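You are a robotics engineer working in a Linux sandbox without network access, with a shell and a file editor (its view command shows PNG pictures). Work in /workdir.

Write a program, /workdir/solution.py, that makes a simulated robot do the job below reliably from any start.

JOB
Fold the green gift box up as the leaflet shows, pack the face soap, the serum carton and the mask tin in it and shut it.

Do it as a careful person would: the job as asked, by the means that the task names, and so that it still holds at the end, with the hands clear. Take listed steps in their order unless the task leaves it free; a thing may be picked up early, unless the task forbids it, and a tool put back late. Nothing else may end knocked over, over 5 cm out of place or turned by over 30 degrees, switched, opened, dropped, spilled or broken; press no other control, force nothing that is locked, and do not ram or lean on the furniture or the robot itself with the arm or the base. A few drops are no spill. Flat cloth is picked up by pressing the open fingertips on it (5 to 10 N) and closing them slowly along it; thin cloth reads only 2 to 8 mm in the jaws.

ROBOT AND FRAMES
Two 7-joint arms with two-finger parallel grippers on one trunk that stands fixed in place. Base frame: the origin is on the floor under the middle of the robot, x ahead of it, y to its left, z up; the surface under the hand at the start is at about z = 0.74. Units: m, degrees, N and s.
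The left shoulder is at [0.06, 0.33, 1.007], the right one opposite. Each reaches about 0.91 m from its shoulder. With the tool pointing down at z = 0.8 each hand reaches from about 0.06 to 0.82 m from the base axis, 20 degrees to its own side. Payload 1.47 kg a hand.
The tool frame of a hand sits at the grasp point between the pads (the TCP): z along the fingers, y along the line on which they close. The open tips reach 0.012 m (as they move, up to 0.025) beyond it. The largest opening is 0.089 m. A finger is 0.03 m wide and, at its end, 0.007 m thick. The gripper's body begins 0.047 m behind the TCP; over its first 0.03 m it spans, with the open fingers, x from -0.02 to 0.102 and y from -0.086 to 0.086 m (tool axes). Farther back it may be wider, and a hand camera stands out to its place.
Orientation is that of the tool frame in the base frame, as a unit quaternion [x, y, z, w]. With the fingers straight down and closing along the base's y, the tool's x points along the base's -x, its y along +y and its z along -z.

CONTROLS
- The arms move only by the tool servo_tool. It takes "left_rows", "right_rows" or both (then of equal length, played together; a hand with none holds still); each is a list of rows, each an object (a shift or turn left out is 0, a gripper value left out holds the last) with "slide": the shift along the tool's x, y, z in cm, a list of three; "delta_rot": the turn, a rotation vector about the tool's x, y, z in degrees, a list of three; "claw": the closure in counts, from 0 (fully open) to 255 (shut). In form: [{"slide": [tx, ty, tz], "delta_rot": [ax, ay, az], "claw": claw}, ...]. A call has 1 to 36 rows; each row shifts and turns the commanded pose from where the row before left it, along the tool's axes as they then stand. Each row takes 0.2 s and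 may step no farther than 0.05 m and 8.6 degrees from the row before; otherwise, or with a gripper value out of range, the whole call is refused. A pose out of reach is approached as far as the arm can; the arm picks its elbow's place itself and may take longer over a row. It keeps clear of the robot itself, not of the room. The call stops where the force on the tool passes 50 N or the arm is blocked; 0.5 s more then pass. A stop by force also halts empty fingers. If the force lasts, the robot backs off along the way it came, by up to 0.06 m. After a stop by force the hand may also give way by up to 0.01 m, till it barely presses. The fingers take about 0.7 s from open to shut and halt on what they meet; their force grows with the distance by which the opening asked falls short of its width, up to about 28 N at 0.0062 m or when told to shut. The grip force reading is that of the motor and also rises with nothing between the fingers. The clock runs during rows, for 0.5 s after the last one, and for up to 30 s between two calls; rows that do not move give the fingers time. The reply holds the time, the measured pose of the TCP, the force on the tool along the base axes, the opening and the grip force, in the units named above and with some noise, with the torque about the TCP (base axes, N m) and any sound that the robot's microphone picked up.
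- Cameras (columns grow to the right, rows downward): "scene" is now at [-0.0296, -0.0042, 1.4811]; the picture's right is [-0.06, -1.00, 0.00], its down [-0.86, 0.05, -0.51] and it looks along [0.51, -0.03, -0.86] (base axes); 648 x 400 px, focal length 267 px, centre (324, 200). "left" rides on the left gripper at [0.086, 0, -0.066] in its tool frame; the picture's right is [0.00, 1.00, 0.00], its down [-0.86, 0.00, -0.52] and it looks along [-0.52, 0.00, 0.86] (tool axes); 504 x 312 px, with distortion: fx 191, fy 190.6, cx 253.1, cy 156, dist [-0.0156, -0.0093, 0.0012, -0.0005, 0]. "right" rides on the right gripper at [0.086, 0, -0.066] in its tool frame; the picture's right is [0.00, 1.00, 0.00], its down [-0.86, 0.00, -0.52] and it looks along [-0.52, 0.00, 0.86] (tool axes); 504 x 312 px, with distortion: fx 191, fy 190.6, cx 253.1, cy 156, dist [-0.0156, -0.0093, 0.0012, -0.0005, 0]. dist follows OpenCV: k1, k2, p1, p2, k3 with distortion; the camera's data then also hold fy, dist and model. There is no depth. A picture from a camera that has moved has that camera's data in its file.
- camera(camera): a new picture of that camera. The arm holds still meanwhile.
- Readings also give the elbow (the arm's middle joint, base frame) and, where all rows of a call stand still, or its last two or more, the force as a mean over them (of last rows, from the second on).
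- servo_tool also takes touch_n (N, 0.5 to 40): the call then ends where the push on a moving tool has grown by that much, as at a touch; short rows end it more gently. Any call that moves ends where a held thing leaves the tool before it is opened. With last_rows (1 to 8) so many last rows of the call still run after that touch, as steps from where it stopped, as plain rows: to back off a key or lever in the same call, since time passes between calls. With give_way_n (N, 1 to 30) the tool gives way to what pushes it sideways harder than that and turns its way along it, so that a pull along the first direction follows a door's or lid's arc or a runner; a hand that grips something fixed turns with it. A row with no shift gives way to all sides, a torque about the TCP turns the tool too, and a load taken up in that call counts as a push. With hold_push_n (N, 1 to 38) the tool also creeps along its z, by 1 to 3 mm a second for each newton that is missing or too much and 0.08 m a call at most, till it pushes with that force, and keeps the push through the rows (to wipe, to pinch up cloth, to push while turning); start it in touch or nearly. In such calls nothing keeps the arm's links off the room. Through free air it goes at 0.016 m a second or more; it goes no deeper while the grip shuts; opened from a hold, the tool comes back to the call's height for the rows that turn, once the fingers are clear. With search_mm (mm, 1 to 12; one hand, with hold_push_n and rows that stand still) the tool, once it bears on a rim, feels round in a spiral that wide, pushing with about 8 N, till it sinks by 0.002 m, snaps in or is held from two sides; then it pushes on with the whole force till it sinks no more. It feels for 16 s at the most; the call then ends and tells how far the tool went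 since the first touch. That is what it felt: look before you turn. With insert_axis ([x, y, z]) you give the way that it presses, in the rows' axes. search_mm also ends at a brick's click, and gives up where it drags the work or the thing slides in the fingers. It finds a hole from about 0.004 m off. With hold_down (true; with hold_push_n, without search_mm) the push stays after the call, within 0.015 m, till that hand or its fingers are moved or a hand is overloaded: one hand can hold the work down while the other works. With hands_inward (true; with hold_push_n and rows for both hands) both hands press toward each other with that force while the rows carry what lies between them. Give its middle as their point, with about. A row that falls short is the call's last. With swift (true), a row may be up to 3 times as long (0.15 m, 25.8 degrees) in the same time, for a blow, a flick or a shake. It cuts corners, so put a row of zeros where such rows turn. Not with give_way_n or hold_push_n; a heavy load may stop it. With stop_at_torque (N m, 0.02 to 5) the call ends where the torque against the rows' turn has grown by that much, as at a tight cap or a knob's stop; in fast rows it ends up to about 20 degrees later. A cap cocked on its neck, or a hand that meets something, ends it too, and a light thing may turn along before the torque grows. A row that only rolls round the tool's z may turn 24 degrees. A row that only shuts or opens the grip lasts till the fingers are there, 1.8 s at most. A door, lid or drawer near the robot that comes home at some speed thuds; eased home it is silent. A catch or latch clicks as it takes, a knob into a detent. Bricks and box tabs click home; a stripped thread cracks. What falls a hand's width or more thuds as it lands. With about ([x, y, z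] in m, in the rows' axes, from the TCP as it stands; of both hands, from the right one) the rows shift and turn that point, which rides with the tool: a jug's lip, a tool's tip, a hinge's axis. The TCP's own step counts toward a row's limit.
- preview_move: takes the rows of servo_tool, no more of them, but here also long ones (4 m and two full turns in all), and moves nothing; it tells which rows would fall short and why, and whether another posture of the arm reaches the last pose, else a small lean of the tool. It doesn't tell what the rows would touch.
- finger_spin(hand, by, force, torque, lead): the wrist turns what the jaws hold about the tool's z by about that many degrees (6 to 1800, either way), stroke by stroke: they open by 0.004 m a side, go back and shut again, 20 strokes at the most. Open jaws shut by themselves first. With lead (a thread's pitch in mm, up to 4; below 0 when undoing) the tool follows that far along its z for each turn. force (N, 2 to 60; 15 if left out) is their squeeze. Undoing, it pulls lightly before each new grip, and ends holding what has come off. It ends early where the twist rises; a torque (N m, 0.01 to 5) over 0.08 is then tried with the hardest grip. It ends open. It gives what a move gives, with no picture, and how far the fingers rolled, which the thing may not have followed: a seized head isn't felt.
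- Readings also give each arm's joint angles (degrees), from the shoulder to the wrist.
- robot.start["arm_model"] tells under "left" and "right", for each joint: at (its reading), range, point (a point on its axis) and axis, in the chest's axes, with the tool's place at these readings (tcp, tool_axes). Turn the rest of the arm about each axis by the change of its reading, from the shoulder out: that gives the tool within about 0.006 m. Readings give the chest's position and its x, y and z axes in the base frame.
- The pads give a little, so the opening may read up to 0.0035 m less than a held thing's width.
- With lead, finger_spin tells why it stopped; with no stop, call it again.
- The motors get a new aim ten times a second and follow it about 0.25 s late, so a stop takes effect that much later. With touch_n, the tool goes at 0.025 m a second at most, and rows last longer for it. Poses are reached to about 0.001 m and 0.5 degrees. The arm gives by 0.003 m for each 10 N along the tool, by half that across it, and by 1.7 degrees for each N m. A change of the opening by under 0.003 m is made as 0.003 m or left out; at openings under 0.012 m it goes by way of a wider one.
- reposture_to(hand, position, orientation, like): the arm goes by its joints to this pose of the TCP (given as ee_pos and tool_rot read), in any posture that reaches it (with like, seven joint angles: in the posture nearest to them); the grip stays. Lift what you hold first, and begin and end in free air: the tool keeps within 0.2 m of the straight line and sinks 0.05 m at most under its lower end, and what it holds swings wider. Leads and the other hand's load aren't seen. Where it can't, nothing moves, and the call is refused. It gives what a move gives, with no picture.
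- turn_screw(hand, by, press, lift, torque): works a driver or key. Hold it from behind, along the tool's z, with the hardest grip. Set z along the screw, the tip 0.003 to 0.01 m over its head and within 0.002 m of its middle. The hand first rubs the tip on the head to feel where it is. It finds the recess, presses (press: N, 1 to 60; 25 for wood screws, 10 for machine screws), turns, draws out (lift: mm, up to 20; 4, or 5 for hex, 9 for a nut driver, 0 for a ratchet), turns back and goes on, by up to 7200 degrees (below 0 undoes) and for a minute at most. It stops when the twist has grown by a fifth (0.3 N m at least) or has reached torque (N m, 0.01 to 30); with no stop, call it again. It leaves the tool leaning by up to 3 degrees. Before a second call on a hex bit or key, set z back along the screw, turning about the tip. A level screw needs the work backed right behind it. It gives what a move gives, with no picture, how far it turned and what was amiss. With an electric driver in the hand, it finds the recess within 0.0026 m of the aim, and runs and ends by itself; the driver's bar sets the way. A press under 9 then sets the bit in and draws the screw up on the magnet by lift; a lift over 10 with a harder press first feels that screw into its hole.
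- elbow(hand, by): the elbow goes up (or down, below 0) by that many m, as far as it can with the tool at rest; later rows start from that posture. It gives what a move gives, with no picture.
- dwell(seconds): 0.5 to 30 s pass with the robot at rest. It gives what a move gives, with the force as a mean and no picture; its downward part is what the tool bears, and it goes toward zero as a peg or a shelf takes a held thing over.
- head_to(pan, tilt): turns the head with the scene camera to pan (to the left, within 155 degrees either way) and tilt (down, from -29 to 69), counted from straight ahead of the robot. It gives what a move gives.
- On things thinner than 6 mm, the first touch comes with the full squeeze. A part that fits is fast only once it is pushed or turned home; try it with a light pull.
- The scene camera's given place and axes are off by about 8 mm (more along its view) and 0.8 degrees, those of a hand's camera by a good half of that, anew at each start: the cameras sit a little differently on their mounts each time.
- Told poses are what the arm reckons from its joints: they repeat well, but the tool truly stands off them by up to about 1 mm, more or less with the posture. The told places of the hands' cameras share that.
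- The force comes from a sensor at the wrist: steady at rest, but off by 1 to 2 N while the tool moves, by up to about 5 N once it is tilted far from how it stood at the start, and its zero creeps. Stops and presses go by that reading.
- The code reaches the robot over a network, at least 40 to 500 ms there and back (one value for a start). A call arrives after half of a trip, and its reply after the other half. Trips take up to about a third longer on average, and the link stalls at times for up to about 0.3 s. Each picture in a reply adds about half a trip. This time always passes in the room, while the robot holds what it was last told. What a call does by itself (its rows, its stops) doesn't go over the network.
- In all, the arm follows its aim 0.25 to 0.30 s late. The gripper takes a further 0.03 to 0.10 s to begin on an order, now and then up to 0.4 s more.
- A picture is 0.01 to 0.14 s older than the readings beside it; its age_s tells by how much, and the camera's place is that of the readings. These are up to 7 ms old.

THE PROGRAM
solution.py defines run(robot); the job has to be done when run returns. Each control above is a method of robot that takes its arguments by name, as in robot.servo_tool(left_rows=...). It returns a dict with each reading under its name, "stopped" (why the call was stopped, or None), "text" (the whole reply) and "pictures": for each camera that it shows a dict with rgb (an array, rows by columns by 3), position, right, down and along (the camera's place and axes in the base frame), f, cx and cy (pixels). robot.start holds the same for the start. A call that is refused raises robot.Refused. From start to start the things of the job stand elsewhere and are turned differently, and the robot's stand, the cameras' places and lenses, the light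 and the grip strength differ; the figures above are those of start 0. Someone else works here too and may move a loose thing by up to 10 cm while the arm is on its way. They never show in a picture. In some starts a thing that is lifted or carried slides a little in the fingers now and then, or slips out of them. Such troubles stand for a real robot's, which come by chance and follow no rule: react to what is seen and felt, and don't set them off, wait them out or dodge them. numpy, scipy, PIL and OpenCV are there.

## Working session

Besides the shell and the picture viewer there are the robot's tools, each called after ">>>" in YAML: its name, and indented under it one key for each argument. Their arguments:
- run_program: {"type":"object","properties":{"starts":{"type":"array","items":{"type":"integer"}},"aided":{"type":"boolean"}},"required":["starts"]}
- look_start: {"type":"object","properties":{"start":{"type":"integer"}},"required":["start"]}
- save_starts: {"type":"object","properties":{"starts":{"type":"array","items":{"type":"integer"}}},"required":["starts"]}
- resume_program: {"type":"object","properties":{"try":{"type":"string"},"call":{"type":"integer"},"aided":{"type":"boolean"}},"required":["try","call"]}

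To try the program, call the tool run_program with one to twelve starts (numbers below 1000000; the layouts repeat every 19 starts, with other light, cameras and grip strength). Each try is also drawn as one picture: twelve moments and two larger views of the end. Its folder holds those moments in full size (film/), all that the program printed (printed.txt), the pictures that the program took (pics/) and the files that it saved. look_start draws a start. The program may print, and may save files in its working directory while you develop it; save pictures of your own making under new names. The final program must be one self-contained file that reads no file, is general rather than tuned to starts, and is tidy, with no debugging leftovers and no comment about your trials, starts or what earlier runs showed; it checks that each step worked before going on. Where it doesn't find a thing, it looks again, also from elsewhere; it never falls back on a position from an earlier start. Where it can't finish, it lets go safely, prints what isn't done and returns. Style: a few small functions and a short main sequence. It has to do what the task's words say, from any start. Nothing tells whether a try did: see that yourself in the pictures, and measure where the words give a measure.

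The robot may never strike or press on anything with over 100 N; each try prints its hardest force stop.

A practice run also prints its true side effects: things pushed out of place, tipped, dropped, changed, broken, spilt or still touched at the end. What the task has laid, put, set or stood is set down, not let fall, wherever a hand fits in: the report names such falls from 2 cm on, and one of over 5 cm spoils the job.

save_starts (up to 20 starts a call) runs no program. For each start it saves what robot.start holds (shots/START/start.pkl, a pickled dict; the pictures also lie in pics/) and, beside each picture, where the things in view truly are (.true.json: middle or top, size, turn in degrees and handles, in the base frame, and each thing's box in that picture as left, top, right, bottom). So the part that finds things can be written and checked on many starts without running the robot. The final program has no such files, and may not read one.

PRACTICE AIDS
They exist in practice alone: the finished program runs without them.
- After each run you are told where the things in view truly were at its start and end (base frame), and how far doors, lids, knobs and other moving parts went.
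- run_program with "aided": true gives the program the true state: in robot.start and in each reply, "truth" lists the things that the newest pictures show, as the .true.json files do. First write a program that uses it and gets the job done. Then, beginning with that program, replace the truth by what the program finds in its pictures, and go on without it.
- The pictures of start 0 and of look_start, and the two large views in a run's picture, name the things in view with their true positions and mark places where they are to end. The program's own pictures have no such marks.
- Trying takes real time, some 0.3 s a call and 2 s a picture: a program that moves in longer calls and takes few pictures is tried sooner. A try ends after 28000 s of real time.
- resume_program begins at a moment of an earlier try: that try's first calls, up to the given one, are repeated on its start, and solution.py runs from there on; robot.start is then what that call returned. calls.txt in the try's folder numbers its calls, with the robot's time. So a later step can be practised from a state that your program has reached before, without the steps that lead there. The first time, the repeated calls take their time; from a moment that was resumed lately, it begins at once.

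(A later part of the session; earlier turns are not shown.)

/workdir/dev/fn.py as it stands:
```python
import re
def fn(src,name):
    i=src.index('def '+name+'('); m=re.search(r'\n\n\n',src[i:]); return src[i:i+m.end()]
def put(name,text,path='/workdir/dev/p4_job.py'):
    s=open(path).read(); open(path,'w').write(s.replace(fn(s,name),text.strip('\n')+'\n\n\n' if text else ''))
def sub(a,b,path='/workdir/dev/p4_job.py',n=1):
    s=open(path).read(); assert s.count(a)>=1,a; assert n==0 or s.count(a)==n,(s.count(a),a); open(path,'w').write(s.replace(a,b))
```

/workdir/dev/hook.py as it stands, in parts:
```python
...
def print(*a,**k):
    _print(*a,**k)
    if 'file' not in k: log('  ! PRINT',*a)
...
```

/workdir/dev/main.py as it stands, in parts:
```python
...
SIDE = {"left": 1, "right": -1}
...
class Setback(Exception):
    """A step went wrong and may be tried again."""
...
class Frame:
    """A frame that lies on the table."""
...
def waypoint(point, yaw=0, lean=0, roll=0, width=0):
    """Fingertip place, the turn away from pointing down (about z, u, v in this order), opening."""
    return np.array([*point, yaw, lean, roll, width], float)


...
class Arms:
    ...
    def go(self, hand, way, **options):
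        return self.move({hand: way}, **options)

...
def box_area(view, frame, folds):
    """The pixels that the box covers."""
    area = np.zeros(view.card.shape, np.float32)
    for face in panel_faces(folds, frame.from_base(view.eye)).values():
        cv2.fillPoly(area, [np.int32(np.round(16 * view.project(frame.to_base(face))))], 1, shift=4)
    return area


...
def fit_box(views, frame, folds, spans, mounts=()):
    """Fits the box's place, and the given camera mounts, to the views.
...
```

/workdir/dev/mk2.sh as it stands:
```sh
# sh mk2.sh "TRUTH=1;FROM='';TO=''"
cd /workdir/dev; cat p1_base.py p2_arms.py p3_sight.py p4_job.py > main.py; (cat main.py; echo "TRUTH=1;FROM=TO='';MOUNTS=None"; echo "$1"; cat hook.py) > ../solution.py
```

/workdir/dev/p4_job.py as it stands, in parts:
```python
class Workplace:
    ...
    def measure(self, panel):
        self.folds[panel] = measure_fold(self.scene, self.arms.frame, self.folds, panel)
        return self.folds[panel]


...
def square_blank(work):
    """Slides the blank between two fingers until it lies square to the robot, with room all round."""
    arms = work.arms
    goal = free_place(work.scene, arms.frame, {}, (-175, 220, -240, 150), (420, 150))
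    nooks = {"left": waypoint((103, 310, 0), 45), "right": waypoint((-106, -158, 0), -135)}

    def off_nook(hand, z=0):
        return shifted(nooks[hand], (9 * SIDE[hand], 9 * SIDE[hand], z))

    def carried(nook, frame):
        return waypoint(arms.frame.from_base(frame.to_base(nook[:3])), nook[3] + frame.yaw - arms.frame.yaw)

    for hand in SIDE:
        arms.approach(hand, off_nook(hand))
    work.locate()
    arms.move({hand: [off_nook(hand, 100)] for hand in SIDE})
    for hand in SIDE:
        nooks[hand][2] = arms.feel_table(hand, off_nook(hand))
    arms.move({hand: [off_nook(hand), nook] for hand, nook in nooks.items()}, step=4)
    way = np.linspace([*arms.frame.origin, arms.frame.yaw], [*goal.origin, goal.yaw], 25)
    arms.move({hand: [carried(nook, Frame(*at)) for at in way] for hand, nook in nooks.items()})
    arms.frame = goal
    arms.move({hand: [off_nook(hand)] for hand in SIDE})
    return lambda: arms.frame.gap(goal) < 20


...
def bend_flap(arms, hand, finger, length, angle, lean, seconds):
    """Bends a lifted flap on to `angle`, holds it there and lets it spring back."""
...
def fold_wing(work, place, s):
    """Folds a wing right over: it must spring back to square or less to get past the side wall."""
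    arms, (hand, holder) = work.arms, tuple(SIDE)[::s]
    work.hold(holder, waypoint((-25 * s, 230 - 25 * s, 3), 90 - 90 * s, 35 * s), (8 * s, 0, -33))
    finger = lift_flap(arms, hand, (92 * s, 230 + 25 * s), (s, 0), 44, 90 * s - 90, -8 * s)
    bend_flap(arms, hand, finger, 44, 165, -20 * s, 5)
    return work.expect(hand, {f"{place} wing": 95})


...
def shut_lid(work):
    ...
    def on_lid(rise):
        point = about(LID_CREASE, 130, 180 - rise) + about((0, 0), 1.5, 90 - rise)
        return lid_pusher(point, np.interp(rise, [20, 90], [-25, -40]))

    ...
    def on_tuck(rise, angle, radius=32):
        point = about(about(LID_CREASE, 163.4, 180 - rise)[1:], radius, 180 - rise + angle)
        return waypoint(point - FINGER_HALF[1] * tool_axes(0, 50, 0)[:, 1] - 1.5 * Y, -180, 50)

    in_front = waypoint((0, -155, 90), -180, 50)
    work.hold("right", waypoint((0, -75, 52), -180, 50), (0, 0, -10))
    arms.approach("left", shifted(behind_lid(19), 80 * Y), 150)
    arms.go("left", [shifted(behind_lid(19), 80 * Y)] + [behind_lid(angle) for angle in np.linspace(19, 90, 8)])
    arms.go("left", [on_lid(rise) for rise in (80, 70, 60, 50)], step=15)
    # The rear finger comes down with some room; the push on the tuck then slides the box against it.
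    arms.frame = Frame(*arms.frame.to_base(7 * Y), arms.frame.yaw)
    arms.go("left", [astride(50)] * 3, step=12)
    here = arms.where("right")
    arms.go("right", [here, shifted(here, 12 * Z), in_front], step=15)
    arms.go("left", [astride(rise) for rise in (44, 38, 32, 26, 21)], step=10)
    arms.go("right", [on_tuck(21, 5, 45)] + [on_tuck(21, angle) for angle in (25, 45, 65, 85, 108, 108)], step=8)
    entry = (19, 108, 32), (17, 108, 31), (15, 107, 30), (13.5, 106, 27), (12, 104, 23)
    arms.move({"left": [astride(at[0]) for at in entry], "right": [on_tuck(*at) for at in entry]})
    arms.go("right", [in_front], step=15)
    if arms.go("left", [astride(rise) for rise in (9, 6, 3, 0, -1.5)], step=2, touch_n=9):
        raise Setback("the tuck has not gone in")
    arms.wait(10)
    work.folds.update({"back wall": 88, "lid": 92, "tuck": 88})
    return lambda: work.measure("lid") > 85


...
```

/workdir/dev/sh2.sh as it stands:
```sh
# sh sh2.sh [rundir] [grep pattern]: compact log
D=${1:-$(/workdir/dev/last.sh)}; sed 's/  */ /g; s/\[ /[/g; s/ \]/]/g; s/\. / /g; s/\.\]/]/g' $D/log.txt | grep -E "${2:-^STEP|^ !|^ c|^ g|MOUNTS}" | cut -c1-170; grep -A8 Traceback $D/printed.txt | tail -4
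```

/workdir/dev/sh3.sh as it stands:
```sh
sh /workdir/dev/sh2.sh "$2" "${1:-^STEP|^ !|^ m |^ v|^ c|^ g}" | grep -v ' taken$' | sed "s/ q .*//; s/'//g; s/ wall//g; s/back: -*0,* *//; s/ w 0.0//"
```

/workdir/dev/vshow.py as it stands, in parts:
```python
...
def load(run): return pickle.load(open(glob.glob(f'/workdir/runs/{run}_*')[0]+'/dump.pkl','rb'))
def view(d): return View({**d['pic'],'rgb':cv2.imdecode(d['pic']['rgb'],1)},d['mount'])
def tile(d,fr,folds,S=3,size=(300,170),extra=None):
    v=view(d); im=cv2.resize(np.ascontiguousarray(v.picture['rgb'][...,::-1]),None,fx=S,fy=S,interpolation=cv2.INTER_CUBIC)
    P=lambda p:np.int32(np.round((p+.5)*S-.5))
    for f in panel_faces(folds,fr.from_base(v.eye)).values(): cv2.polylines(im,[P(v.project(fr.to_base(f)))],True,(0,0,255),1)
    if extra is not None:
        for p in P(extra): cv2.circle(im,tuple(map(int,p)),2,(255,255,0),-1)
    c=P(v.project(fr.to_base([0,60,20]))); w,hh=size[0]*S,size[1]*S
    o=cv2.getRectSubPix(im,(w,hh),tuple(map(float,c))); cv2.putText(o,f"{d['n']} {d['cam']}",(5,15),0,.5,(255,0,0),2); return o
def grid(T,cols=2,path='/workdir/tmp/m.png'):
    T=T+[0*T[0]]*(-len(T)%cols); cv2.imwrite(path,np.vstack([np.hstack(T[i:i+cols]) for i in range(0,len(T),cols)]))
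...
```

```bash
cd /workdir/dev; sh sh3.sh '^STEP|^ !|^ k|^ c|^ m' | cut -c1-130 | head -70
```

```text
 c 2 true [401 51 1.7] err [0.4 -0.9 0.4] {wall top: 90, front: 89, inner: 89, near front ear: 90, far side: 90, lid: 54, tuck: 16
STEP shutting the lid 2
 m 3 R [0.5 -74.6 100.7] e [0.5 0.4 0.7] F [1 1.3 -2]
 c 4 true [401 51 1.7] err [0.4 -1 0.5] {near side: 90}
 m 5 R [0.3 -74.5 100.9] e [0.3 0.5 0.9] F [1 1.1 -1.9]
 m 6 R [0.4 -74.6 61] e [0.4 0.4 0.1] F [1 1.2 -1.9]
 m 7 R [0.2 -75.3 56.8] e [0.2 0.9 4.5] F [-1.6 0.8 7.5]
 m 8 R [0.3 -75.3 56.9] e [2 1.2 5] F [1.4 2 6.8]
 c 9 true [401 51 1.7] err [0.4 -1.3 0.3] {far back ear: 88, near back ear: 88}
 m 10 L [0.5 348.8 149.8] e [0.5 0.1 -0.2] F [-0.1 0 -0.7]
 m 11 L [0.6 90.5 188.6] e [0.7 0.1 0.2] F [0.1 0.4 -0.6]
 m 12 L [8.1 17.8 171.4] e [8 9.7 20.9] F [-2.1 28.6 37.3]
 m 13 L [3.1 53.4 119.6] e [3 1.8 6.1] F [0.8 5.5 10.3] w 88.4
 m 14 R [0.3 -155.5 90.2] e [0.2 -0.5 0.2] F [1.2 1.2 -1.8]
 m 15 L [1 49.6 61.5] e [0.9 -0 0.7] F [-0.4 1.3 1.4] w 89.2
 m 16 R [0.3 -72.1 75.7] e [0.3 0.1 0.4] F [0.9 1 -2]
 m 17 L [2.5 47.2 61] e [2.4 0.8 5.5] F [-1.9 5.5 11.2] w 88.4
 m 17 R [0.3 -76.6 60.4] e [0.2 0.4 0.7] F [1 1.2 -2]
 m 18 R [-0.1 -155.1 89.8] e [-0.2 -0.1 -0.2] F [0.8 1.1 -2.2]
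 m 19 L [2.3 44.6 53.1] e [0 0 0] F [-0.9 1.9 1.4] w 89.2
 ! PRINT shutting the lid: the tuck has not gone in
 m 20 L [14.5 431.9 221.3] e [0.1 -1.2 1.3] F [-0.2 0.2 -0.2] w 88.7
 m 20 R [118.5 -291 210.6] e [0 0.1 0.6] F [0.4 0.9 -0.6]
 m 21 L [14.5 432.6 220.1] e [0.1 -0.5 0.1] F [-0.4 0.3 -0.6] w 88.7
 m 22 R [118.5 -290.9 210.6] e [0 0.2 0.6] F [0.3 1 -0.7]
 m 23 R [-0.2 -75.4 99.9] e [-0.2 -0.4 -0] F [1 0.9 -1.6]
 c 24 true [407 -30 5.1] err [-1.1 -50.8 -5.5] 
 m 25 R [-0.1 -75.3 99.7] e [-0.1 -0.4 -0.3] F [1.4 1.2 -2.2]
 m 26 R [-0.4 -74.6 60.4] e [-0.4 0.3 -0.5] F [0.9 1.1 -2.2]
 m 27 R [-0.3 -76.1 52.1] e [-0.3 0.1 -0.1] F [0.7 1.1 -2]
 m 28 R [-0.2 -78.4 46.5] e [-0 -0.3 -0.6] F [0.8 1.3 -2]
 m 29 R [-0.4 -80.3 41.7] e [-0.2 -0.5 -0.3] F [0.8 1.3 -2.2]
 m 30 R [-0.6 -81.8 36.7] e [-0.4 -0.2 -0.1] F [0.8 1.2 -2.1]
 c 31 true [407 -30 5.1] err [4.4 -57.2 -1.3] {back: 52}
 ! PRINT shutting the lid: the box has moved
 m 32 L [27.4 576.2 220.5] e [-0.1 -0.5 0.5] F [-0.4 0.5 -0.3] w 88.7
 m 32 R [109 -150.3 209.8] e [0.2 0.2 -0.2] F [0.5 1.1 -0.7]
 m 33 L [27.4 576.2 220.5] e [-0.1 -0.5 0.5] F [-0.4 0.4 -0.2] w 88.7
 m 34 R [109 -150.3 209.8] e [0.2 0.2 -0.2] F [0.6 1 -0.8]
 m 35 R [-0.5 -75.1 99.8] e [-0.5 -0.1 -0.2] F [1 1.3 -3]
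 c 36 true [407 -30 5.1] err [4.4 -57 -1.4] 
 m 37 R [0.1 -75.3 100.1] e [0.1 -0.4 0.1] F [1 1.1 -2.1]
 m 38 R [0.2 -75.1 61.2] e [0.2 -0.2 0.3] F [0.9 1.1 -2.1]
 m 39 R [0.2 -76.5 52.1] e [0.2 -0.3 -0.1] F [0.8 1.2 -2.2]
 m 40 R [0.5 -78.8 46.5] e [0.5 -0.6 -0.4] F [0.9 1.3 -2.2]
 m 41 R [0.1 -80.7 41.5] e [0.2 -0.8 -0.2] F [1 1.2 -2.1]
 m 42 R [0.1 -82.6 36.5] e [0.1 -0.8 0] F [0.9 0.8 -2.2]
 c 43 true [407 -30 5.1] err [4.3 -57 -1.4] 
 m 44 L [0.4 349.6 149.5] e [0.3 0.8 -0.4] F [-0.1 -0.2 -0.3]
 m 45 L [0.6 90.6 188.4] e [0.7 0.1 0.1] F [0.1 0.4 0.2]
 ! 46 stopped in row 8 (left hand): the force on the tool passed its limit at 63 N (the readings are from after the stop); the com
 m 46 L [7.3 20.7 182.9] e [0 0 0] F [-0.2 2.3 2.2]
 ! PRINT shutting the lid: stopped in row 8 (left hand): the force on the tool passed its limit at 63 N (the readings are from aft
 m 47 L [24.6 575.6 219.2] e [-2 -1 -0.8] F [0 0.4 -0.3]
 m 47 R [109.4 -149.1 209.3] e [0.4 1.2 -0.7] F [-0.1 0.7 -0.7]
 m 48 L [26.3 575.9 219.5] e [-0.2 -0.6 -0.5] F [-0.3 -0.1 -0.2]
 m 49 R [108.6 -150.3 209.5] e [-0.5 0.2 -0.5] F [0.2 0.8 -0.7]
 m 50 R [-0.3 -75 100.8] e [-0.4 0 0.9] F [0.8 0.6 -2.2]
 c 51 true [416 -86 2.9] err [-0.3 -3.1 0.1] {tuck: 24, far wing: 92}
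 m 52 R [-0.3 -75.1 99.9] e [-0.3 -0.1 -0] F [0.5 1 -2.1]
 m 53 R [-0.1 -74.8 61.1] e [-0.1 0.2 0.3] F [0.8 1 -2.1]
 m 54 R [-0.2 -75.9 56.5] e [-0.1 0.3 4.2] F [-3.2 2.3 10.5]
 m 55 R [-0.3 -76.2 56.9] e [2.3 -1 3.1] F [3.2 1.4 5.7]
 c 56 true [416 -86 2.9] err [-0.3 -3.1 0.1] 
 m 57 L [-0.1 348.4 150.2] e [-0 -0.3 0.1] F [0.1 0.1 -0.8]
 m 58 L [-0.1 90.2 188.7] e [-0.2 -0.2 0.4] F [0 0.5 -0.3]
 m 59 L [4.7 14 172] e [4.6 5.9 21.5] F [-2 28.5 37.4]
 m 60 L [2.3 51.7 120.3] e [2.2 0.1 6.8] F [0.6 5.2 10.8] w 88.4
 m 61 R [-0.1 -155.1 90.1] e [-0.1 -0.1 0.2] F [0.7 1.1 -2]
 m 62 L [2 49.5 67.1] e [1.9 0.1 6.2] F [-0.7 6.3 10.5] w 88.4
```

```bash
cd /workdir/dev; python3 - <<'E'
from fn import *
sub("bend_flap(arms, hand, finger, 44, 165, -20 * s, 5)","bend_flap(arms, hand, finger, 44, 165, -20 * s, 12)")
sub('''    arms.go("left", [on_lid(rise) for rise in (80, 70, 60, 50)], step=15)
''','''    if arms.go("left", [on_lid(rise) for rise in (80, 70, 60, 50)], step=15, touch_n=15):
        raise Setback("a wing has caught on a side wall")
''')
E
sh mk2.sh "TRUTH=0"
```

```text
(no output)
```

>>> run_program:
  starts: [20,22,24,25]
  aided: true

```text
start 20: the program ran to its end; ended at 950 s after 386 calls; force stops 0; side effects: none; picture: runs/061_start20/film.png
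truly, at the start (base frame, m): green gift box middle [0.462, 0.258, 0.741], turned 13.0 degrees; face soap middle [0.372, -0.1, 0.754], turned -101.0 degrees; green gift box inside top [0.461, 0.26, 0.743], turned 13.0 degrees; serum carton middle [0.453, -0.125, 0.755], turned -112.0 degrees; mask tin middle [0.535, -0.151, 0.754], turned -107.0 degrees; white goods tray middle [0.453, -0.125, 0.745], turned -107.0 degrees; towel middle [0.672, -0.338, 0.761], its own corners [[0.583, -0.306, 0.743], [0.706, -0.381, 0.743], [0.816, -0.358, 0.743], [0.59, -0.27, 0.743]], 26% lying open; green gift box front wall middle [0.488, 0.149, 0.741], turned to -0.0 degrees (shut 90.0, open 0.0); green gift box left front ear middle [0.369, 0.12, 0.741], turned to -0.0 degrees (shut 90.0, open 0.0); green gift box wall top middle [0.494, 0.12, 0.741], turned to -0.0 degrees (shut 90.0, open 0.0); green gift box left side middle [0.343, 0.23, 0.741], turned to 0.0 degrees (shut 90.0, open 0.0); green gift box inner wall middle [0.501, 0.093, 0.741], turned to -0.0 degrees (shut 90.0, open 0.0); green gift box right front ear middle [0.606, 0.176, 0.741], turned to -0.0 degrees (shut 90.0, open 0.0); green gift box back wall middle [0.436, 0.367, 0.741], turned to -0.0 degrees (shut 90.0, open 0.0); green gift box right side middle [0.581, 0.286, 0.741], turned to 0.0 degrees (shut 90.0, open 0.0); green gift box left back ear middle [0.317, 0.339, 0.741], turned to 0.0 degrees (shut 90.0, open 0.0)
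truly, at the end (base frame, m): white goods tray middle [0.453, -0.125, 0.745], turned -107.0 degrees; towel middle [0.672, -0.338, 0.761], its own corners [[0.583, -0.306, 0.743], [0.706, -0.381, 0.743], [0.816, -0.358, 0.743], [0.59, -0.27, 0.743]], 26% lying open; green gift box wall top middle [0.425, 0.013, 0.793], turned to 89.8 degrees (shut 90.0, open 0.0); green gift box lid flap middle [0.425, 0.021, 0.767], turned to 85.3 degrees (shut 90.0, open 0.0); green gift box back wall middle [0.423, 0.184, 0.767], turned to 87.7 degrees (shut 90.0, open 0.0); green gift box right side middle [0.521, 0.098, 0.767], turned to 89.7 degrees (shut 90.0, open 0.0); green gift box right lid wing middle [0.514, 0.102, 0.77], turned to 95.8 degrees (shut 90.0, open 0.0); green gift box lid middle [0.424, 0.103, 0.79], turned to 94.0 degrees (shut 90.0, open 0.0); green gift box left lid wing middle [0.335, 0.099, 0.77], turned to 96.6 degrees (shut 90.0, open 0.0); green gift box left side middle [0.328, 0.095, 0.767], turned to 89.7 degrees (shut 90.0, open 0.0)
truly, parts that move: green gift box front wall turns from 90 (shut) to 0 (open) degrees: -0 at the start, -0 to 90.5 on the way, 89.4 at the end; green gift box left front ear turns from 90 (shut) to 0 (open) degrees: -0 at the start, -66.9 to 155.4 on the way, 89.6 at the end; green gift box wall top turns from 90 (shut) to 0 (open) degrees: -0 at the start, -0 to 94.9 on the way, 89.8 at the end; green gift box left side turns from 90 (shut) to 0 (open) degrees: 0 at the start, 0 to 159.3 on the way, 89.7 at the end; green gift box inner wall turns from 90 (shut) to 0 (open) degrees: -0 at the start, -0 to 129.7 on the way, 88.4 at the end; green gift box right front ear turns from 90 (shut) to 0 (open) degrees: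 -0 at the start, -72.4 to 160.2 on the way, 89.6 at the end; green gift box back wall turns from 90 (shut) to 0 (open) degrees: -0 at the start, -1.6 to 90.5 on the way, 87.7 at the end; green gift box right side turns from 90 (shut) to 0 (open) degrees: 0 at the start, 0 to 159.1 on the way, 89.7 at the end

start 22: the program ran to its end; ended at 803 s after 384 calls; force stops 0; side effects: none; picture: runs/061_start22/film.png
truly, at the start (base frame, m): green gift box middle [0.439, 0.148, 0.741], turned -9.0 degrees; face soap middle [0.374, -0.224, 0.754], turned -72.0 degrees; green gift box inside top [0.439, 0.15, 0.743], turned -9.0 degrees; serum carton middle [0.457, -0.206, 0.755], turned -83.0 degrees; mask tin middle [0.54, -0.189, 0.754], turned -78.0 degrees; white goods tray middle [0.457, -0.206, 0.745], turned -78.0 degrees; green gift box left side middle [0.318, 0.167, 0.741], turned to 0.0 degrees (shut 90.0, open 0.0); green gift box left front ear middle [0.301, 0.056, 0.741], turned to -0.0 degrees (shut 90.0, open 0.0); green gift box front wall middle [0.422, 0.037, 0.741], turned to -0.0 degrees (shut 90.0, open 0.0); green gift box wall top middle [0.418, 0.009, 0.741], turned to -0.0 degrees (shut 90.0, open 0.0); green gift box inner wall middle [0.413, -0.019, 0.741], turned to -0.0 degrees (shut 90.0, open 0.0); green gift box left back ear middle [0.335, 0.277, 0.741], turned to 0.0 degrees (shut 90.0, open 0.0); green gift box back wall middle [0.456, 0.259, 0.741], turned to -0.0 degrees (shut 90.0, open 0.0); green gift box right side middle [0.56, 0.13, 0.741], turned to 0.0 degrees (shut 90.0, open 0.0); green gift box right front ear middle [0.543, 0.018, 0.741], turned to -0.0 degrees (shut 90.0, open 0.0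); green gift box right back ear middle [0.577, 0.24, 0.741], turned to 0.0 degrees (shut 90.0, open 0.0)
truly, at the end (base frame, m): white goods tray middle [0.457, -0.206, 0.745], turned -78.0 degrees; green gift box wall top middle [0.422, -0.059, 0.793], turned to 90.5 degrees (shut 90.0, open 0.0); green gift box front wall middle [0.422, -0.062, 0.767], turned to 89.4 degrees (shut 90.0, open 0.0); green gift box inner wall middle [0.422, -0.055, 0.767], turned to 88.9 degrees (shut 90.0, open 0.0); green gift box lid flap middle [0.422, -0.051, 0.766], turned to 85.4 degrees (shut 90.0, open 0.0); green gift box right side middle [0.517, 0.026, 0.767], turned to 89.7 degrees (shut 90.0, open 0.0); towel middle [0.672, -0.438, 0.761], its own corners [[0.583, -0.406, 0.743], [0.706, -0.481, 0.743], [0.817, -0.458, 0.743], [0.59, -0.37, 0.743]], 26% lying open; green gift box right lid wing middle [0.51, 0.03, 0.77], turned to 96.9 degrees (shut 90.0, open 0.0); green gift box lid middle [0.421, 0.031, 0.79], turned to 94.1 degrees (shut 90.0, open 0.0); green gift box left lid wing middle [0.331, 0.028, 0.77], turned to 96.8 degrees (shut 90.0, open 0.0); green gift box left side middle [0.324, 0.023, 0.767], turned to 89.7 degrees (shut 90.0, open 0.0); green gift box back wall middle [0.419, 0.112, 0.767], turned to 87.7 degrees (shut 90.0, open 0.0)
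truly, parts that move: green gift box left side turns from 90 (shut) to 0 (open) degrees: 0 at the start, 0 to 159.2 on the way, 89.7 at the end; green gift box left front ear turns from 90 (shut) to 0 (open) degrees: -0 at the start, -66.1 to 156.1 on the way, 89.6 at the end; green gift box front wall turns from 90 (shut) to 0 (open) degrees: -0 at the start, -0 to 90.5 on the way, 89.4 at the end; green gift box wall top turns from 90 (shut) to 0 (open) degrees: -0 at the start, -0 to 95 on the way, 90.5 at the end; green gift box inner wall turns from 90 (shut) to 0 (open) degrees: -0 at the start, -0 to 125.5 on the way, 88.9 at the end; green gift box left back ear turns from 90 (shut) to 0 (open) degrees: 0 at the start, -72.9 to 157.9 on the way, 89.5 at the end; green gift box back wall turns from 90 (shut) to 0 (open) degrees: -0 at the start, -1.9 to 90.5 on the way, 87.7 at the end; green gift box right side turns from 90 (shut) to 0 (open) degrees: 0 at the start, 0 to 159.2 on the way, 89.7 at the end

start 24: the program ran to its end; ended at 971 s after 406 calls; force stops 0; side effects: none; picture: runs/061_start24/film.png
truly, at the start (base frame, m): green gift box middle [0.388, 0.259, 0.741], turned 0.0 degrees; face soap middle [0.286, -0.104, 0.754], turned -95.0 degrees; green gift box inside top [0.388, 0.261, 0.743], turned 0.0 degrees; serum carton middle [0.369, -0.121, 0.755], turned -106.0 degrees; mask tin middle [0.453, -0.138, 0.754], turned -101.0 degrees; white goods tray middle [0.369, -0.121, 0.745], turned -101.0 degrees; green gift box inner wall middle [0.389, 0.09, 0.741], turned to -0.0 degrees (shut 90.0, open 0.0); green gift box back wall middle [0.388, 0.371, 0.741], turned to -0.0 degrees (shut 90.0, open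 0.0); green gift box left side middle [0.266, 0.258, 0.741], turned to 0.0 degrees (shut 90.0, open 0.0); green gift box front wall middle [0.389, 0.147, 0.741], turned to -0.0 degrees (shut 90.0, open 0.0); green gift box wall top middle [0.389, 0.118, 0.741], turned to -0.0 degrees (shut 90.0, open 0.0); green gift box right side middle [0.51, 0.26, 0.741], turned to 0.0 degrees (shut 90.0, open 0.0); green gift box left back ear middle [0.266, 0.37, 0.741], turned to 0.0 degrees (shut 90.0, open 0.0); green gift box left front ear middle [0.267, 0.146, 0.741], turned to -0.0 degrees (shut 90.0, open 0.0); green gift box right back ear middle [0.51, 0.372, 0.741], turned to 0.0 degrees (shut 90.0, open 0.0); green gift box right front ear middle [0.511, 0.147, 0.741], turned to -0.0 degrees (shut 90.0, open 0.0)
truly, at the end (base frame, m): towel middle [0.622, -0.338, 0.761], its own corners [[0.533, -0.307, 0.743], [0.656, -0.382, 0.743], [0.766, -0.358, 0.743], [0.54, -0.27, 0.743]], 26% lying open; white goods tray middle [0.369, -0.121, 0.745], turned -101.0 degrees; green gift box wall top middle [0.419, -0.003, 0.792], turned to 91.8 degrees (shut 90.0, open 0.0); green gift box front wall middle [0.419, -0.006, 0.767], turned to 89.4 degrees (shut 90.0, open 0.0); green gift box inner wall middle [0.419, 0.001, 0.767], turned to 87.4 degrees (shut 90.0, open 0.0); green gift box lid flap middle [0.419, 0.005, 0.768], turned to 86.2 degrees (shut 90.0, open 0.0); green gift box right side middle [0.513, 0.083, 0.767], turned to 89.8 degrees (shut 90.0, open 0.0); green gift box right lid wing middle [0.507, 0.087, 0.771], turned to 95.9 degrees (shut 90.0, open 0.0); green gift box lid middle [0.417, 0.088, 0.791], turned to 93.6 degrees (shut 90.0, open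 0.0); green gift box back wall middle [0.415, 0.168, 0.767], turned to 87.6 degrees (shut 90.0, open 0.0); green gift box left lid wing middle [0.327, 0.083, 0.771], turned to 97.2 degrees (shut 90.0, open 0.0); green gift box left side middle [0.32, 0.078, 0.767], turned to 89.8 degrees (shut 90.0, open 0.0); gift box leaflet middle [0.755, 0.263, 0.873], turned -96.0 degrees
truly, parts that move: green gift box inner wall turns from 90 (shut) to 0 (open) degrees: -0 at the start, -0 to 109.2 on the way, 87.4 at the end; green gift box back wall turns from 90 (shut) to 0 (open) degrees: -0 at the start, -1.9 to 90.5 on the way, 87.6 at the end; green gift box left side turns from 90 (shut) to 0 (open) degrees: 0 at the start, 0 to 159 on the way, 89.8 at the end; green gift box front wall turns from 90 (shut) to 0 (open) degrees: -0 at the start, -0 to 90.2 on the way, 89.4 at the end; green gift box wall top turns from 90 (shut) to 0 (open) degrees: -0 at the start, -0 to 95.7 on the way, 91.8 at the end; green gift box right side turns from 90 (shut) to 0 (open) degrees: 0 at the start, 0 to 159.1 on the way, 89.8 at the end; green gift box left back ear turns from 90 (shut) to 0 (open) degrees: 0 at the start, -72.4 to 159.4 on the way, 89.5 at the end; green gift box left front ear turns from 90 (shut) to 0 (open) degrees: -0 at the start, -65.7 to 157.3 on the way, 89.6 at the end
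squaring the blank: not done yet

start 25: the program ran to its end; ended at 973 s after 427 calls; force stops 0; side effects: none; picture: runs/061_start25/film.png
truly, at the start (base frame, m): green gift box middle [0.401, 0.088, 0.741], turned 8.0 degrees; face soap middle [0.3, -0.256, 0.754], turned -91.0 degrees; green gift box inside top [0.401, 0.09, 0.743], turned 8.0 degrees; serum carton middle [0.385, -0.266, 0.755], turned -102.0 degrees; mask tin middle [0.469, -0.276, 0.754], turned -97.0 degrees; green gift box right side middle [0.522, 0.105, 0.741], turned to 0.0 degrees (shut 90.0, open 0.0); green gift box back wall middle [0.386, 0.199, 0.741], turned to -0.0 degrees (shut 90.0, open 0.0); green gift box right back ear middle [0.507, 0.216, 0.741], turned to 0.0 degrees (shut 90.0, open 0.0); white goods tray middle [0.385, -0.266, 0.745], turned -97.0 degrees; green gift box front wall middle [0.417, -0.023, 0.741], turned to -0.0 degrees (shut 90.0, open 0.0); green gift box right front ear middle [0.537, -0.007, 0.741], turned to -0.0 degrees (shut 90.0, open 0.0); green gift box left side middle [0.28, 0.072, 0.741], turned to 0.0 degrees (shut 90.0, open 0.0); green gift box wall top middle [0.42, -0.052, 0.741], turned to -0.0 degrees (shut 90.0, open 0.0); green gift box left back ear middle [0.265, 0.182, 0.741], turned to 0.0 degrees (shut 90.0, open 0.0); green gift box lid middle [0.371, 0.305, 0.741], turned to 0.0 degrees (shut 90.0, open 0.0); green gift box right lid wing middle [0.482, 0.324, 0.741], turned to 0.0 degrees (shut 90.0, open 0.0)
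truly, at the end (base frame, m): green gift box wall top middle [0.415, -0.057, 0.793], turned to 90.0 degrees (shut 90.0, open 0.0); white goods tray middle [0.385, -0.266, 0.745], turned -97.0 degrees; green gift box front wall middle [0.415, -0.06, 0.767], turned to 89.5 degrees (shut 90.0, open 0.0); green gift box inner wall middle [0.415, -0.053, 0.767], turned to 89.6 degrees (shut 90.0, open 0.0); green gift box lid flap middle [0.415, -0.048, 0.767], turned to 85.5 degrees (shut 90.0, open 0.0); green gift box right side middle [0.509, 0.029, 0.767], turned to 89.7 degrees (shut 90.0, open 0.0); green gift box right lid wing middle [0.502, 0.033, 0.771], turned to 96.6 degrees (shut 90.0, open 0.0); green gift box lid middle [0.412, 0.034, 0.79], turned to 93.8 degrees (shut 90.0, open 0.0); towel middle [0.622, -0.488, 0.761], its own corners [[0.533, -0.456, 0.743], [0.656, -0.531, 0.743], [0.767, -0.508, 0.743], [0.54, -0.42, 0.743]], 26% lying open; green gift box left lid wing middle [0.323, 0.029, 0.771], turned to 96.5 degrees (shut 90.0, open 0.0); green gift box left side middle [0.316, 0.025, 0.767], turned to 89.7 degrees (shut 90.0, open 0.0); gift box leaflet middle [0.751, 0.085, 0.873], turned -79.0 degrees
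truly, parts that move: green gift box right side turns from 90 (shut) to 0 (open) degrees: 0 at the start, 0 to 159.2 on the way, 89.7 at the end; green gift box back wall turns from 90 (shut) to 0 (open) degrees: -0 at the start, -2.1 to 90.5 on the way, 87.6 at the end; green gift box right back ear turns from 90 (shut) to 0 (open) degrees: 0 at the start, -68 to 157.5 on the way, 89.5 at the end; green gift box front wall turns from 90 (shut) to 0 (open) degrees: -0 at the start, -0 to 90.6 on the way, 89.5 at the end; green gift box right front ear turns from 90 (shut) to 0 (open) degrees: -0 at the start, -72.9 to 158.8 on the way, 89.6 at the end; green gift box left side turns from 90 (shut) to 0 (open) degrees: 0 at the start, 0 to 159.8 on the way, 89.7 at the end; green gift box wall top turns from 90 (shut) to 0 (open) degrees: -0 at the start, -0.2 to 94.9 on the way, 90 at the end; green gift box left back ear turns from 90 (shut) to 0 (open) degrees: 0 at the start, -74.9 to 160.5 on the way, 89.5 at the end
folding the near side: not done yet
packing the face soap: not done yet
```

```bash
cd /workdir/dev; sh sum.sh 061 | grep -v "joint 7\|heard"; for r in 20 22 24 25; do grep -E "^  k" ../runs/061_start$r/log.txt | sed 's/  k [0-9]* //; s/,//' | tr '\n' ' '; echo; done; sh sh3.sh '' /workdir/runs/061_start24 | awk '/STEP squaring/,/STEP fold/' | cut -c1-130 | grep -v "220\|210" | head -18;  sh sh3.sh '^ c|^ k|^ m|STEP|^ v|^ !' /workdir/runs/061_start25 | awk '/STEP folding the near side/,/STEP folding the far side/' | cut -c1-130 | head -48 | grep -v " L "
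```

```text
061_start20 fb@0 sb@26 fns@42 ffs@68 fnbe@92 ffbe@110 fnfe@128 fffe@146 rfw@164 lfw@185 bbtt@217:e4 fnw@226:e4 ffw@252:e4 ft@278:e4 rbw@304:e4 pfs@322:e4 psc@336:e4 pmt@350 sl@364:e4
   nbe=-40,89 ns=93,88,90 nfe=-36,89 fbe=-37,90 fs=92,88,85,90 ffe=-39,90,89 iw=57,86,88 fw=46,90 wt=9,93,91 nwg=97 fwg=96 t=55,52,85 bw=32,88 l=94
061_start22 fb@0 sb@26 fns@43 ffs@69 fnbe@93 ffbe@111 fnfe@129 fffe@147 rfw@164 lfw@185 bbtt@217 fnw@226 ffw@253 ft@278 rbw@304 pfs@320:e4 psc@334:e4 pmt@348 sl@362
   nbe=-39,88,90 ns=92,89,87,90 nfe=-36,86,90 fbe=-38,90 ffe=-39,89 fs=92,88,86,90 iw=53,86,88 wt=11,93,91 fw=45,90 nwg=97 fwg=97 t=54,85 bw=31,88 l=94
061_start24 fb@0 sb@26 fns@59 ffs@84 fnbe@110 ffbe@128 fnfe@147 fffe@165 rfw@184 lfw@206 bbtt@237 fnw@246 ffw@273 ft@299 rbw@325 pfs@342 psc@356 pmt@370 sl@384
   nbe=-39,90 ns=92,88,90 nfe=-36,88 fbe=-37,90 fs=92,88,90 ffe=-39,89 iw=27,86,87 fw=46,90 wt=36,94,92 nwg=98 fwg=96 t=55,86 bw=32,88 l=94
   ! sb PRINT squaring the blank: not done yet
061_start25 fb@0 sb@26 fns@42 ffs@96 fnbe@121 ffbe@139 fnfe@157 fffe@174 rfw@191 lfw@211 bbtt@242 fnw@251 ffw@278 ft@304 rbw@330 pfs@348 psc@376 pmt@390 sl@404
   nbe=-41,90 ns=93,88 nfe=-37,89 fbe=-37,88 ffe=-39,89 fs=92,87,90 iw=55,86,88,90 wt=9,93,92,90 fw=45,90 nwg=97 fwg=97 t=55,53,86 bw=31,88 l=94
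   ! fns PRINT folding the near side: not done yet
   ! pfs PRINT packing the face soap: not done yet
[-8008 -1365] [-9229 -267] [-250 -158] [-984 -83] [-907 -88] [-175 -174] [-14330 -1441] [-2798 -644] [-2439 -134] [-2 -29] back wall 30 true 31.5 lid 92 true 94.0 
[-9180 -1170] [-8626 -229] [-281 -129] [-978 -74] [-789 -82] [-456 -152] [-16398 -1179] [-3519 -502] [-2391 -127] [-2 -30] back wall 30 true 30.6 lid 92 true 94.1 
[-8043 -1553] [-10293 -268] [-270 -169] [-965 -94] [-962 -85] [-370 -206] [-13941 -1546] [-2944 -665] [-2714 -154] [-2 -32] back wall 32 true 31.6 lid 92 true 93.6 
[11699 1868] [-7475 -1155] [-9039 -243] [-160 -127] [-953 -83] [-1176 -70] [-231 -138] [-13363 -1189] [-2502 -516] [-2364 -132] [-2 -33] back wall 32 true 31.4 lid 100 true 93.8 
STEP squaring the blank 26
 m 27 L [112 319.2 99.4] e [0.2 0.2 -0.6] F [0.4 -0.1 -0.4]
 m 28 R [-114.9 -166.9 100] e [0.1 0.1 -0] F [0.2 0.1 -0.2]
 c 29 true [388 259 0.5] err [-0 -1.1 -0.1] 
 m 30 L [112 319 99.7] e [0.1 -0.1 -0.3] F [0.1 -0 0.1]
 m 30 R [-114.9 -167.3 99.9] e [0.1 -0.3 -0.1] F [0.2 0.3 -0.2]
 m 31 L [111.7 318.9 4.7] e [-0.3 -0.2 -0.3] F [0.2 0.1 0.2]
 m 32 L [111.9 319.2 0.3] e [-0.2 0.1 0.3] F [0.1 0.5 1.6]
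 m 33 R [-115.2 -167.7 4.8] e [-0.2 -0.7 -0.2] F [0.2 0.1 -0.2]
 m 34 R [-115 -167.4 0.7] e [0 -0.4 0.7] F [-0.1 0.5 0.5]
 m 35 R [-115 -167.4 0.6] e [0 -0.4 2.1] F [-0.8 -1.6 5]
 m 36 L [102.8 309.7 0.5] e [-0.3 -0.4 0.1] F [0.8 0.9 0.1]
 m 36 R [-106.9 -158.3 0.5] e [-0.8 -0.3 0.4] F [-1.1 -1.8 2.9]
 m 37 L [136.5 272 0.3] e [-0.4 0.8 -0.1] F [0.1 0.2 0.9]
 m 37 R [-76 -196.1 0.7] e [-0.6 -0.8 0.6] F [0.1 0.3 -0.1]
 m 38 L [111.9 320.6 0.4] e [-0.1 1.6 -0] F [0.3 0.1 0.4]
 m 38 R [-115.4 -167.3 0.7] e [-0.4 -0.3 0.6] F [0.9 1.1 1.7]
 c 42 true [410 227 4] err [0.2 -0.6 0.2] 
STEP folding the near side 42
 c 44 true [411 150 0] err [-1.7 0.1 0.5] 
 c 50 true [411 150 0] err [-1.5 0.2 0.5] 
 m 51 R [-172.8 -24.4 100.5] e [-0.8 0.6 0.5] F [-0.2 0.1 -0.2]
 m 52 R [-172.8 -24.8 6.5] e [-0.8 0.2 0.4] F [-0.1 0.1 0]
 m 53 R [-172.6 -25 2] e [-0.6 0 0.9] F [-0.2 0 -0.1]
 m 54 R [-172.4 -25.1 0.9] e [-0.5 -0.2 1.3] F [-0.1 0.3 0.5]
 m 55 R [-172.4 -25.2 0.9] e [-0.5 -0.2 2.8] F [-0.3 -1.4 4.3]
 m 56 R [-161.2 -24.3 1.2] e [-10.6 0.7 2.5] F [-13.9 -3.6 8.8]
 m 57 R [-161.1 -24.4 1.3] e [-13.8 0.7 2.6] F [-18 -5.2 10.2]
 m 58 R [-142.1 -24.4 28.8] e [-0.1 0.5 0.9] F [-0.2 0 -0.3]
 m 59 R [-165.2 -24.8 3] e [-1 0.2 0.4] F [-0.2 0 -0.1]
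 m 60 R [-141.4 -24.5 29.9] e [-0.8 0.4 0.1] F [-0.2 0 -0.3]
 m 61 R [-95.3 -24.8 30.7] e [-1 0.2 0.1] F [-0.4 0 -0.3]
 m 62 R [-67 -24.7 10.8] e [-1 0.3 0.7] F [-0.3 -0.1 -0.4]
 m 64 R [-129.6 -24.8 67.5] e [-0.3 0.3 0.9] F [-0 -0.1 -0.3]
 v 65 [413 150 1.1] {front: 1, top: 0, inner: 0}
 m 66 R [117.3 -379.7 211.1] e [0.4 1.6 0.3] F [-0.3 0.1 -0.6]
 m 68 R [116.6 -381.2 210.5] e [-0.3 0.1 -0.3] F [-0.1 0.2 -0.4]
 c 69 true [412 151 1.1] err [-0.7 -0.3 0.1] 
 k 69 [11699, 1868]
 ! PRINT folding the near side: not done yet
 c 71 true [412 151 1.1] err [-0.9 -0.3 0.1] 
 c 78 true [412 151 1.1] err [-0.8 -0.4 0.1] 
 m 79 R [-171.7 -24.9 100] e [0.3 0.1 -0] F [0.1 0.1 -0.5]
 m 80 R [-172.2 -25.2 6.3] e [-0.2 -0.2 0.2] F [-0.1 0 -0.2]
 m 81 R [-172 -24.6 1.8] e [-0 0.4 0.7] F [-0.1 0 -0.3]
 m 82 R [-172 -24.6 1.3] e [-0 0.4 1.7] F [0.1 -0.2 2.1]
 m 83 R [-161.5 -24.8 1.5] e [-10.7 0.4 1.9] F [-15.3 -4.8 7.6]
 m 84 R [-161.5 -24.9 1.5] e [-12.8 0.3 1.9] F [-18.3 -5 10]
 m 85 R [-153.7 -25.1 28.4] e [-10.1 -0 -0.4] F [-14.6 -1.8 2.8]
 m 86 R [-164.8 -25.5 3] e [-0.2 -0.6 0.4] F [-0.2 0 -0.5]
 m 87 R [-146.8 -24.7 29.6] e [-5.3 0.4 -0.2] F [-7.8 -1.4 1.1]
```

```bash
cd /workdir/dev; sh sh3.sh '' /workdir/runs/061_start25 | awk '/STEP packing the face/,/STEP packing the serum/' | grep -v " L \|210\|211" | cut -c1-130; for r in 20 22 24 25; do grep -E "^  g" ../runs/061_start$r/log.txt | sed 's/  */ /g; s/\[ /[/g' | awk '{k[$3]=$0} END{for(i in k) print k[i]}' | cut -c8-90; done
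```

```text
STEP packing the face soap 348
 c 349 true [413 23 1.1] err [0.3 -1.2 0.8] 
 g 349 face [-119.9 -276.7 -1.1] true [-122.6 -273.8 14.8 -2.9 0]
 m 350 R [-49.6 -276.7 100] e [0.4 0.1 0] F [-0 -0.1 0.1] w 68.3
 c 351 true [413 23 1.1] err [0.3 -1.1 0.8] 
 g 351 face [-119.8 -276.7 -1.5] true [-122.8 -273.8 14.8 -3 0]
 m 352 R [-119.6 -276.2 71.5] e [0.3 0.6 -0.5] F [0.3 -0.2 -0.1] w 68.0
 m 353 R [-119.9 -276.2 8.8] e [-0 0.6 0.8] F [0.3 -0 0.2] w 68.3
 m 354 R [-35 -25.8 72.2] e [-0 0.1 0.2] F [0.3 -0.3 -0.8] w 46.7
 c 355 true [413 23 1.1] err [0.2 -0.9 0.8] {back: 31}
 m 356 R [-34.8 -26.2 72.1] e [0.1 -0.3 0.1] F [0.3 -0.1 -0.6] w 46.7
 m 357 R [-34.4 -25.4 4.4] e [0.7 0.4 1.4] F [0.3 -0.4 2] w 46.4
 m 358 R [-34.3 -25.5 4.8] e [0.1 -0.1 0.4] F [0.2 -0 0.2] w 58.3
 c 362 true [413 23 1.1] err [0.2 -1.1 0.8] 
 g 362 face [-31.3 6.2 -4.9] true [-34 7.3 13.8 -0.9 0]
 ! PRINT packing the face soap: not done yet
 c 363 true [413 23 1.1] err [0.3 -1.1 0.8] 
 g 363 face [-31.4 6 -4.3] true [-34.1 7.3 13.8 -0.9 0]
 m 364 R [38.5 6.1 100] e [-0.1 0.1 0] F [-0.3 -0.4 -0.2] w 68.3
 c 365 true [413 23 1.1] err [-0.1 -1.1 0.7] 
 g 365 face [-30.4 5.6 -5.1] true [-33.7 7.2 13.8 -0.8 0]
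 m 366 R [-29.8 5.4 72.8] e [0.5 -0.2 0.8] F [0.3 -0.2 0.2] w 68.3
 m 367 R [-30.8 5.9 8.5] e [-0.4 0.3 0.5] F [0.1 -0 0.1] w 68.3
 m 368 R [-35.1 -26.2 72.7] e [-0.1 -0.3 0.7] F [0.1 -0.1 -0.6] w 46.4
 c 369 true [413 23 1.1] err [0.2 -0.5 0.8] 
 m 370 R [-35 -25.8 72.4] e [-0 0.1 0.4] F [0.2 -0.2 -0.7] w 46.4
 m 371 R [-34.7 -25.7 7] e [0 0 0] F [0.4 0.2 0.6] w 46.4
 m 372 R [-34.5 -25.8 6.7] e [0.2 -0.1 -0.3] F [0.2 -0.1 0] w 58.1
 c 376 true [413 23 1.1] err [0.4 -1.1 0.8] 
 g 376 face [-32.2 -24.3 2.5] true [-35.2 -23.7 13.8 -1 0]
STEP packing the serum carton 376
mask [-25.7 49.3 -0. ] true [-28.5 48.9 13.7 -17. 0. ]
serum [49. 3.1 -0.2] true [40.7 2.7 14.7 0. 0. ]
face [-27.8 -25.9 1.6] true [-36.7 -24. 13.7 0. 0. ]
mask [-26.3 50. -0. ] true [-28.4 50.1 13.5 11.3 0. ]
serum [48.1 5.3 0.2] true [41. 5.3 14.5 0.3 0. ]
face [-31. -25.9 4.7] true [-36.3 -24.6 13.5 0.3 0. ]
mask [-28. 49.9 -0. ] true [-29.3 50.8 13.5 -12.6 0. ]
serum [46.7 3.9 0.2] true [40.4 3.6 14.5 -0.6 0. ]
face [-31. -22.7 6.6] true [-35.2 -23.9 13.5 -0.5 0. ]
mask [-26.9 49.6 -0. ] true [-27.7 49.8 13.8 -10. 0. ]
serum [47.9 6.9 0. ] true [41.9 6.4 14.8 0. 0. ]
face [-32.2 -24.3 2.5] true [-35.2 -23.7 13.8 -1. 0. ]
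```

```bash
cd /workdir/dev; python3 - <<'E'
from fn import *
sub('''waypoint((103, 310, 0), 45), "right": waypoint((-106, -158, 0), -135)''','''waypoint((102, 308.5, 0), 45), "right": waypoint((-105, -156.5, 0), -135)''')
sub("(9 * SIDE[hand], 9 * SIDE[hand], z)","(10 * SIDE[hand], 10 * SIDE[hand], z)")
sub('work.measure("lid") > 85','work.measure("lid") > 80')
E
sh mk2.sh "TRUTH=0"; cat > meas4.py <<'E'
from vshow import *
T=[]
for r in sys.argv[1:]:
    d=pickle.load(open(f'/workdir/runs/{r}/dump.pkl','rb'))[-1]; v=view(d); f={**d['folds'],'back wall':88,'lid':92,'tuck':88}
    fr,n=fit_box([v],Frame(*d['frame']),f,(4,2,1.5))
    A=[np.sum(box_area(v,fr,{**f,'lid':a})*(v.card-v.wood)) for a in range(56,101,4)]
    print(r,n,np.int32(A-max(A)).tolist()); T.append(tile(d,fr,f,size=(120,100)))
grid(T,4)
E
python3 meas4.py 061_start20 061_start22 061_start24 061_start25
```

```text
061_start20 179 [-688, -606, -524, -425, -343, -280, -192, -109, -54, 0, 0, 0]
061_start22 203 [-631, -555, -484, -402, -319, -258, -177, -123, -37, 0, 0, 0]
061_start24 171 [-750, -688, -595, -509, -411, -319, -225, -136, -74, 0, 0, 0]
061_start25 186 [-649, -577, -514, -431, -368, -290, -203, -124, -68, -27, -27, 0]
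```

View /workdir/tmp/m.png

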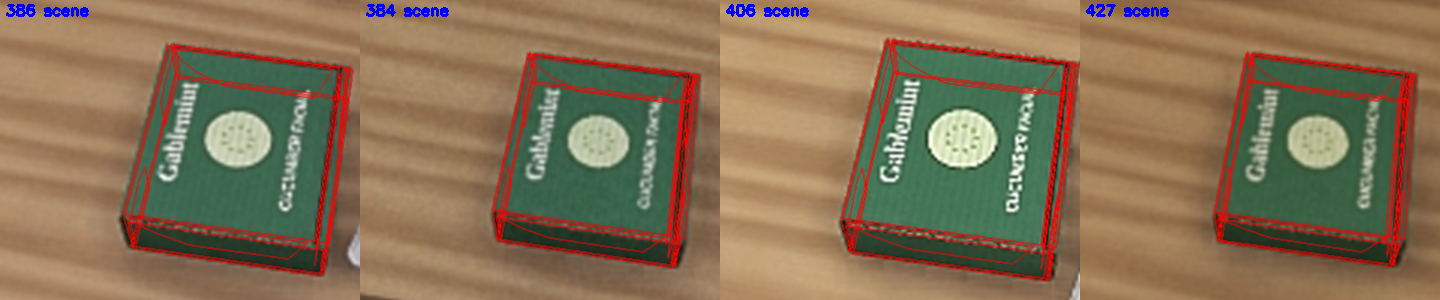

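```bash
cd /workdir/dev; python3 - <<'E'
from fn import *
sub('work.measure("lid") > 80','work.measure("lid") > 84')
E
sh mk2.sh "TRUTH=0"
```

```text
(no output)
```

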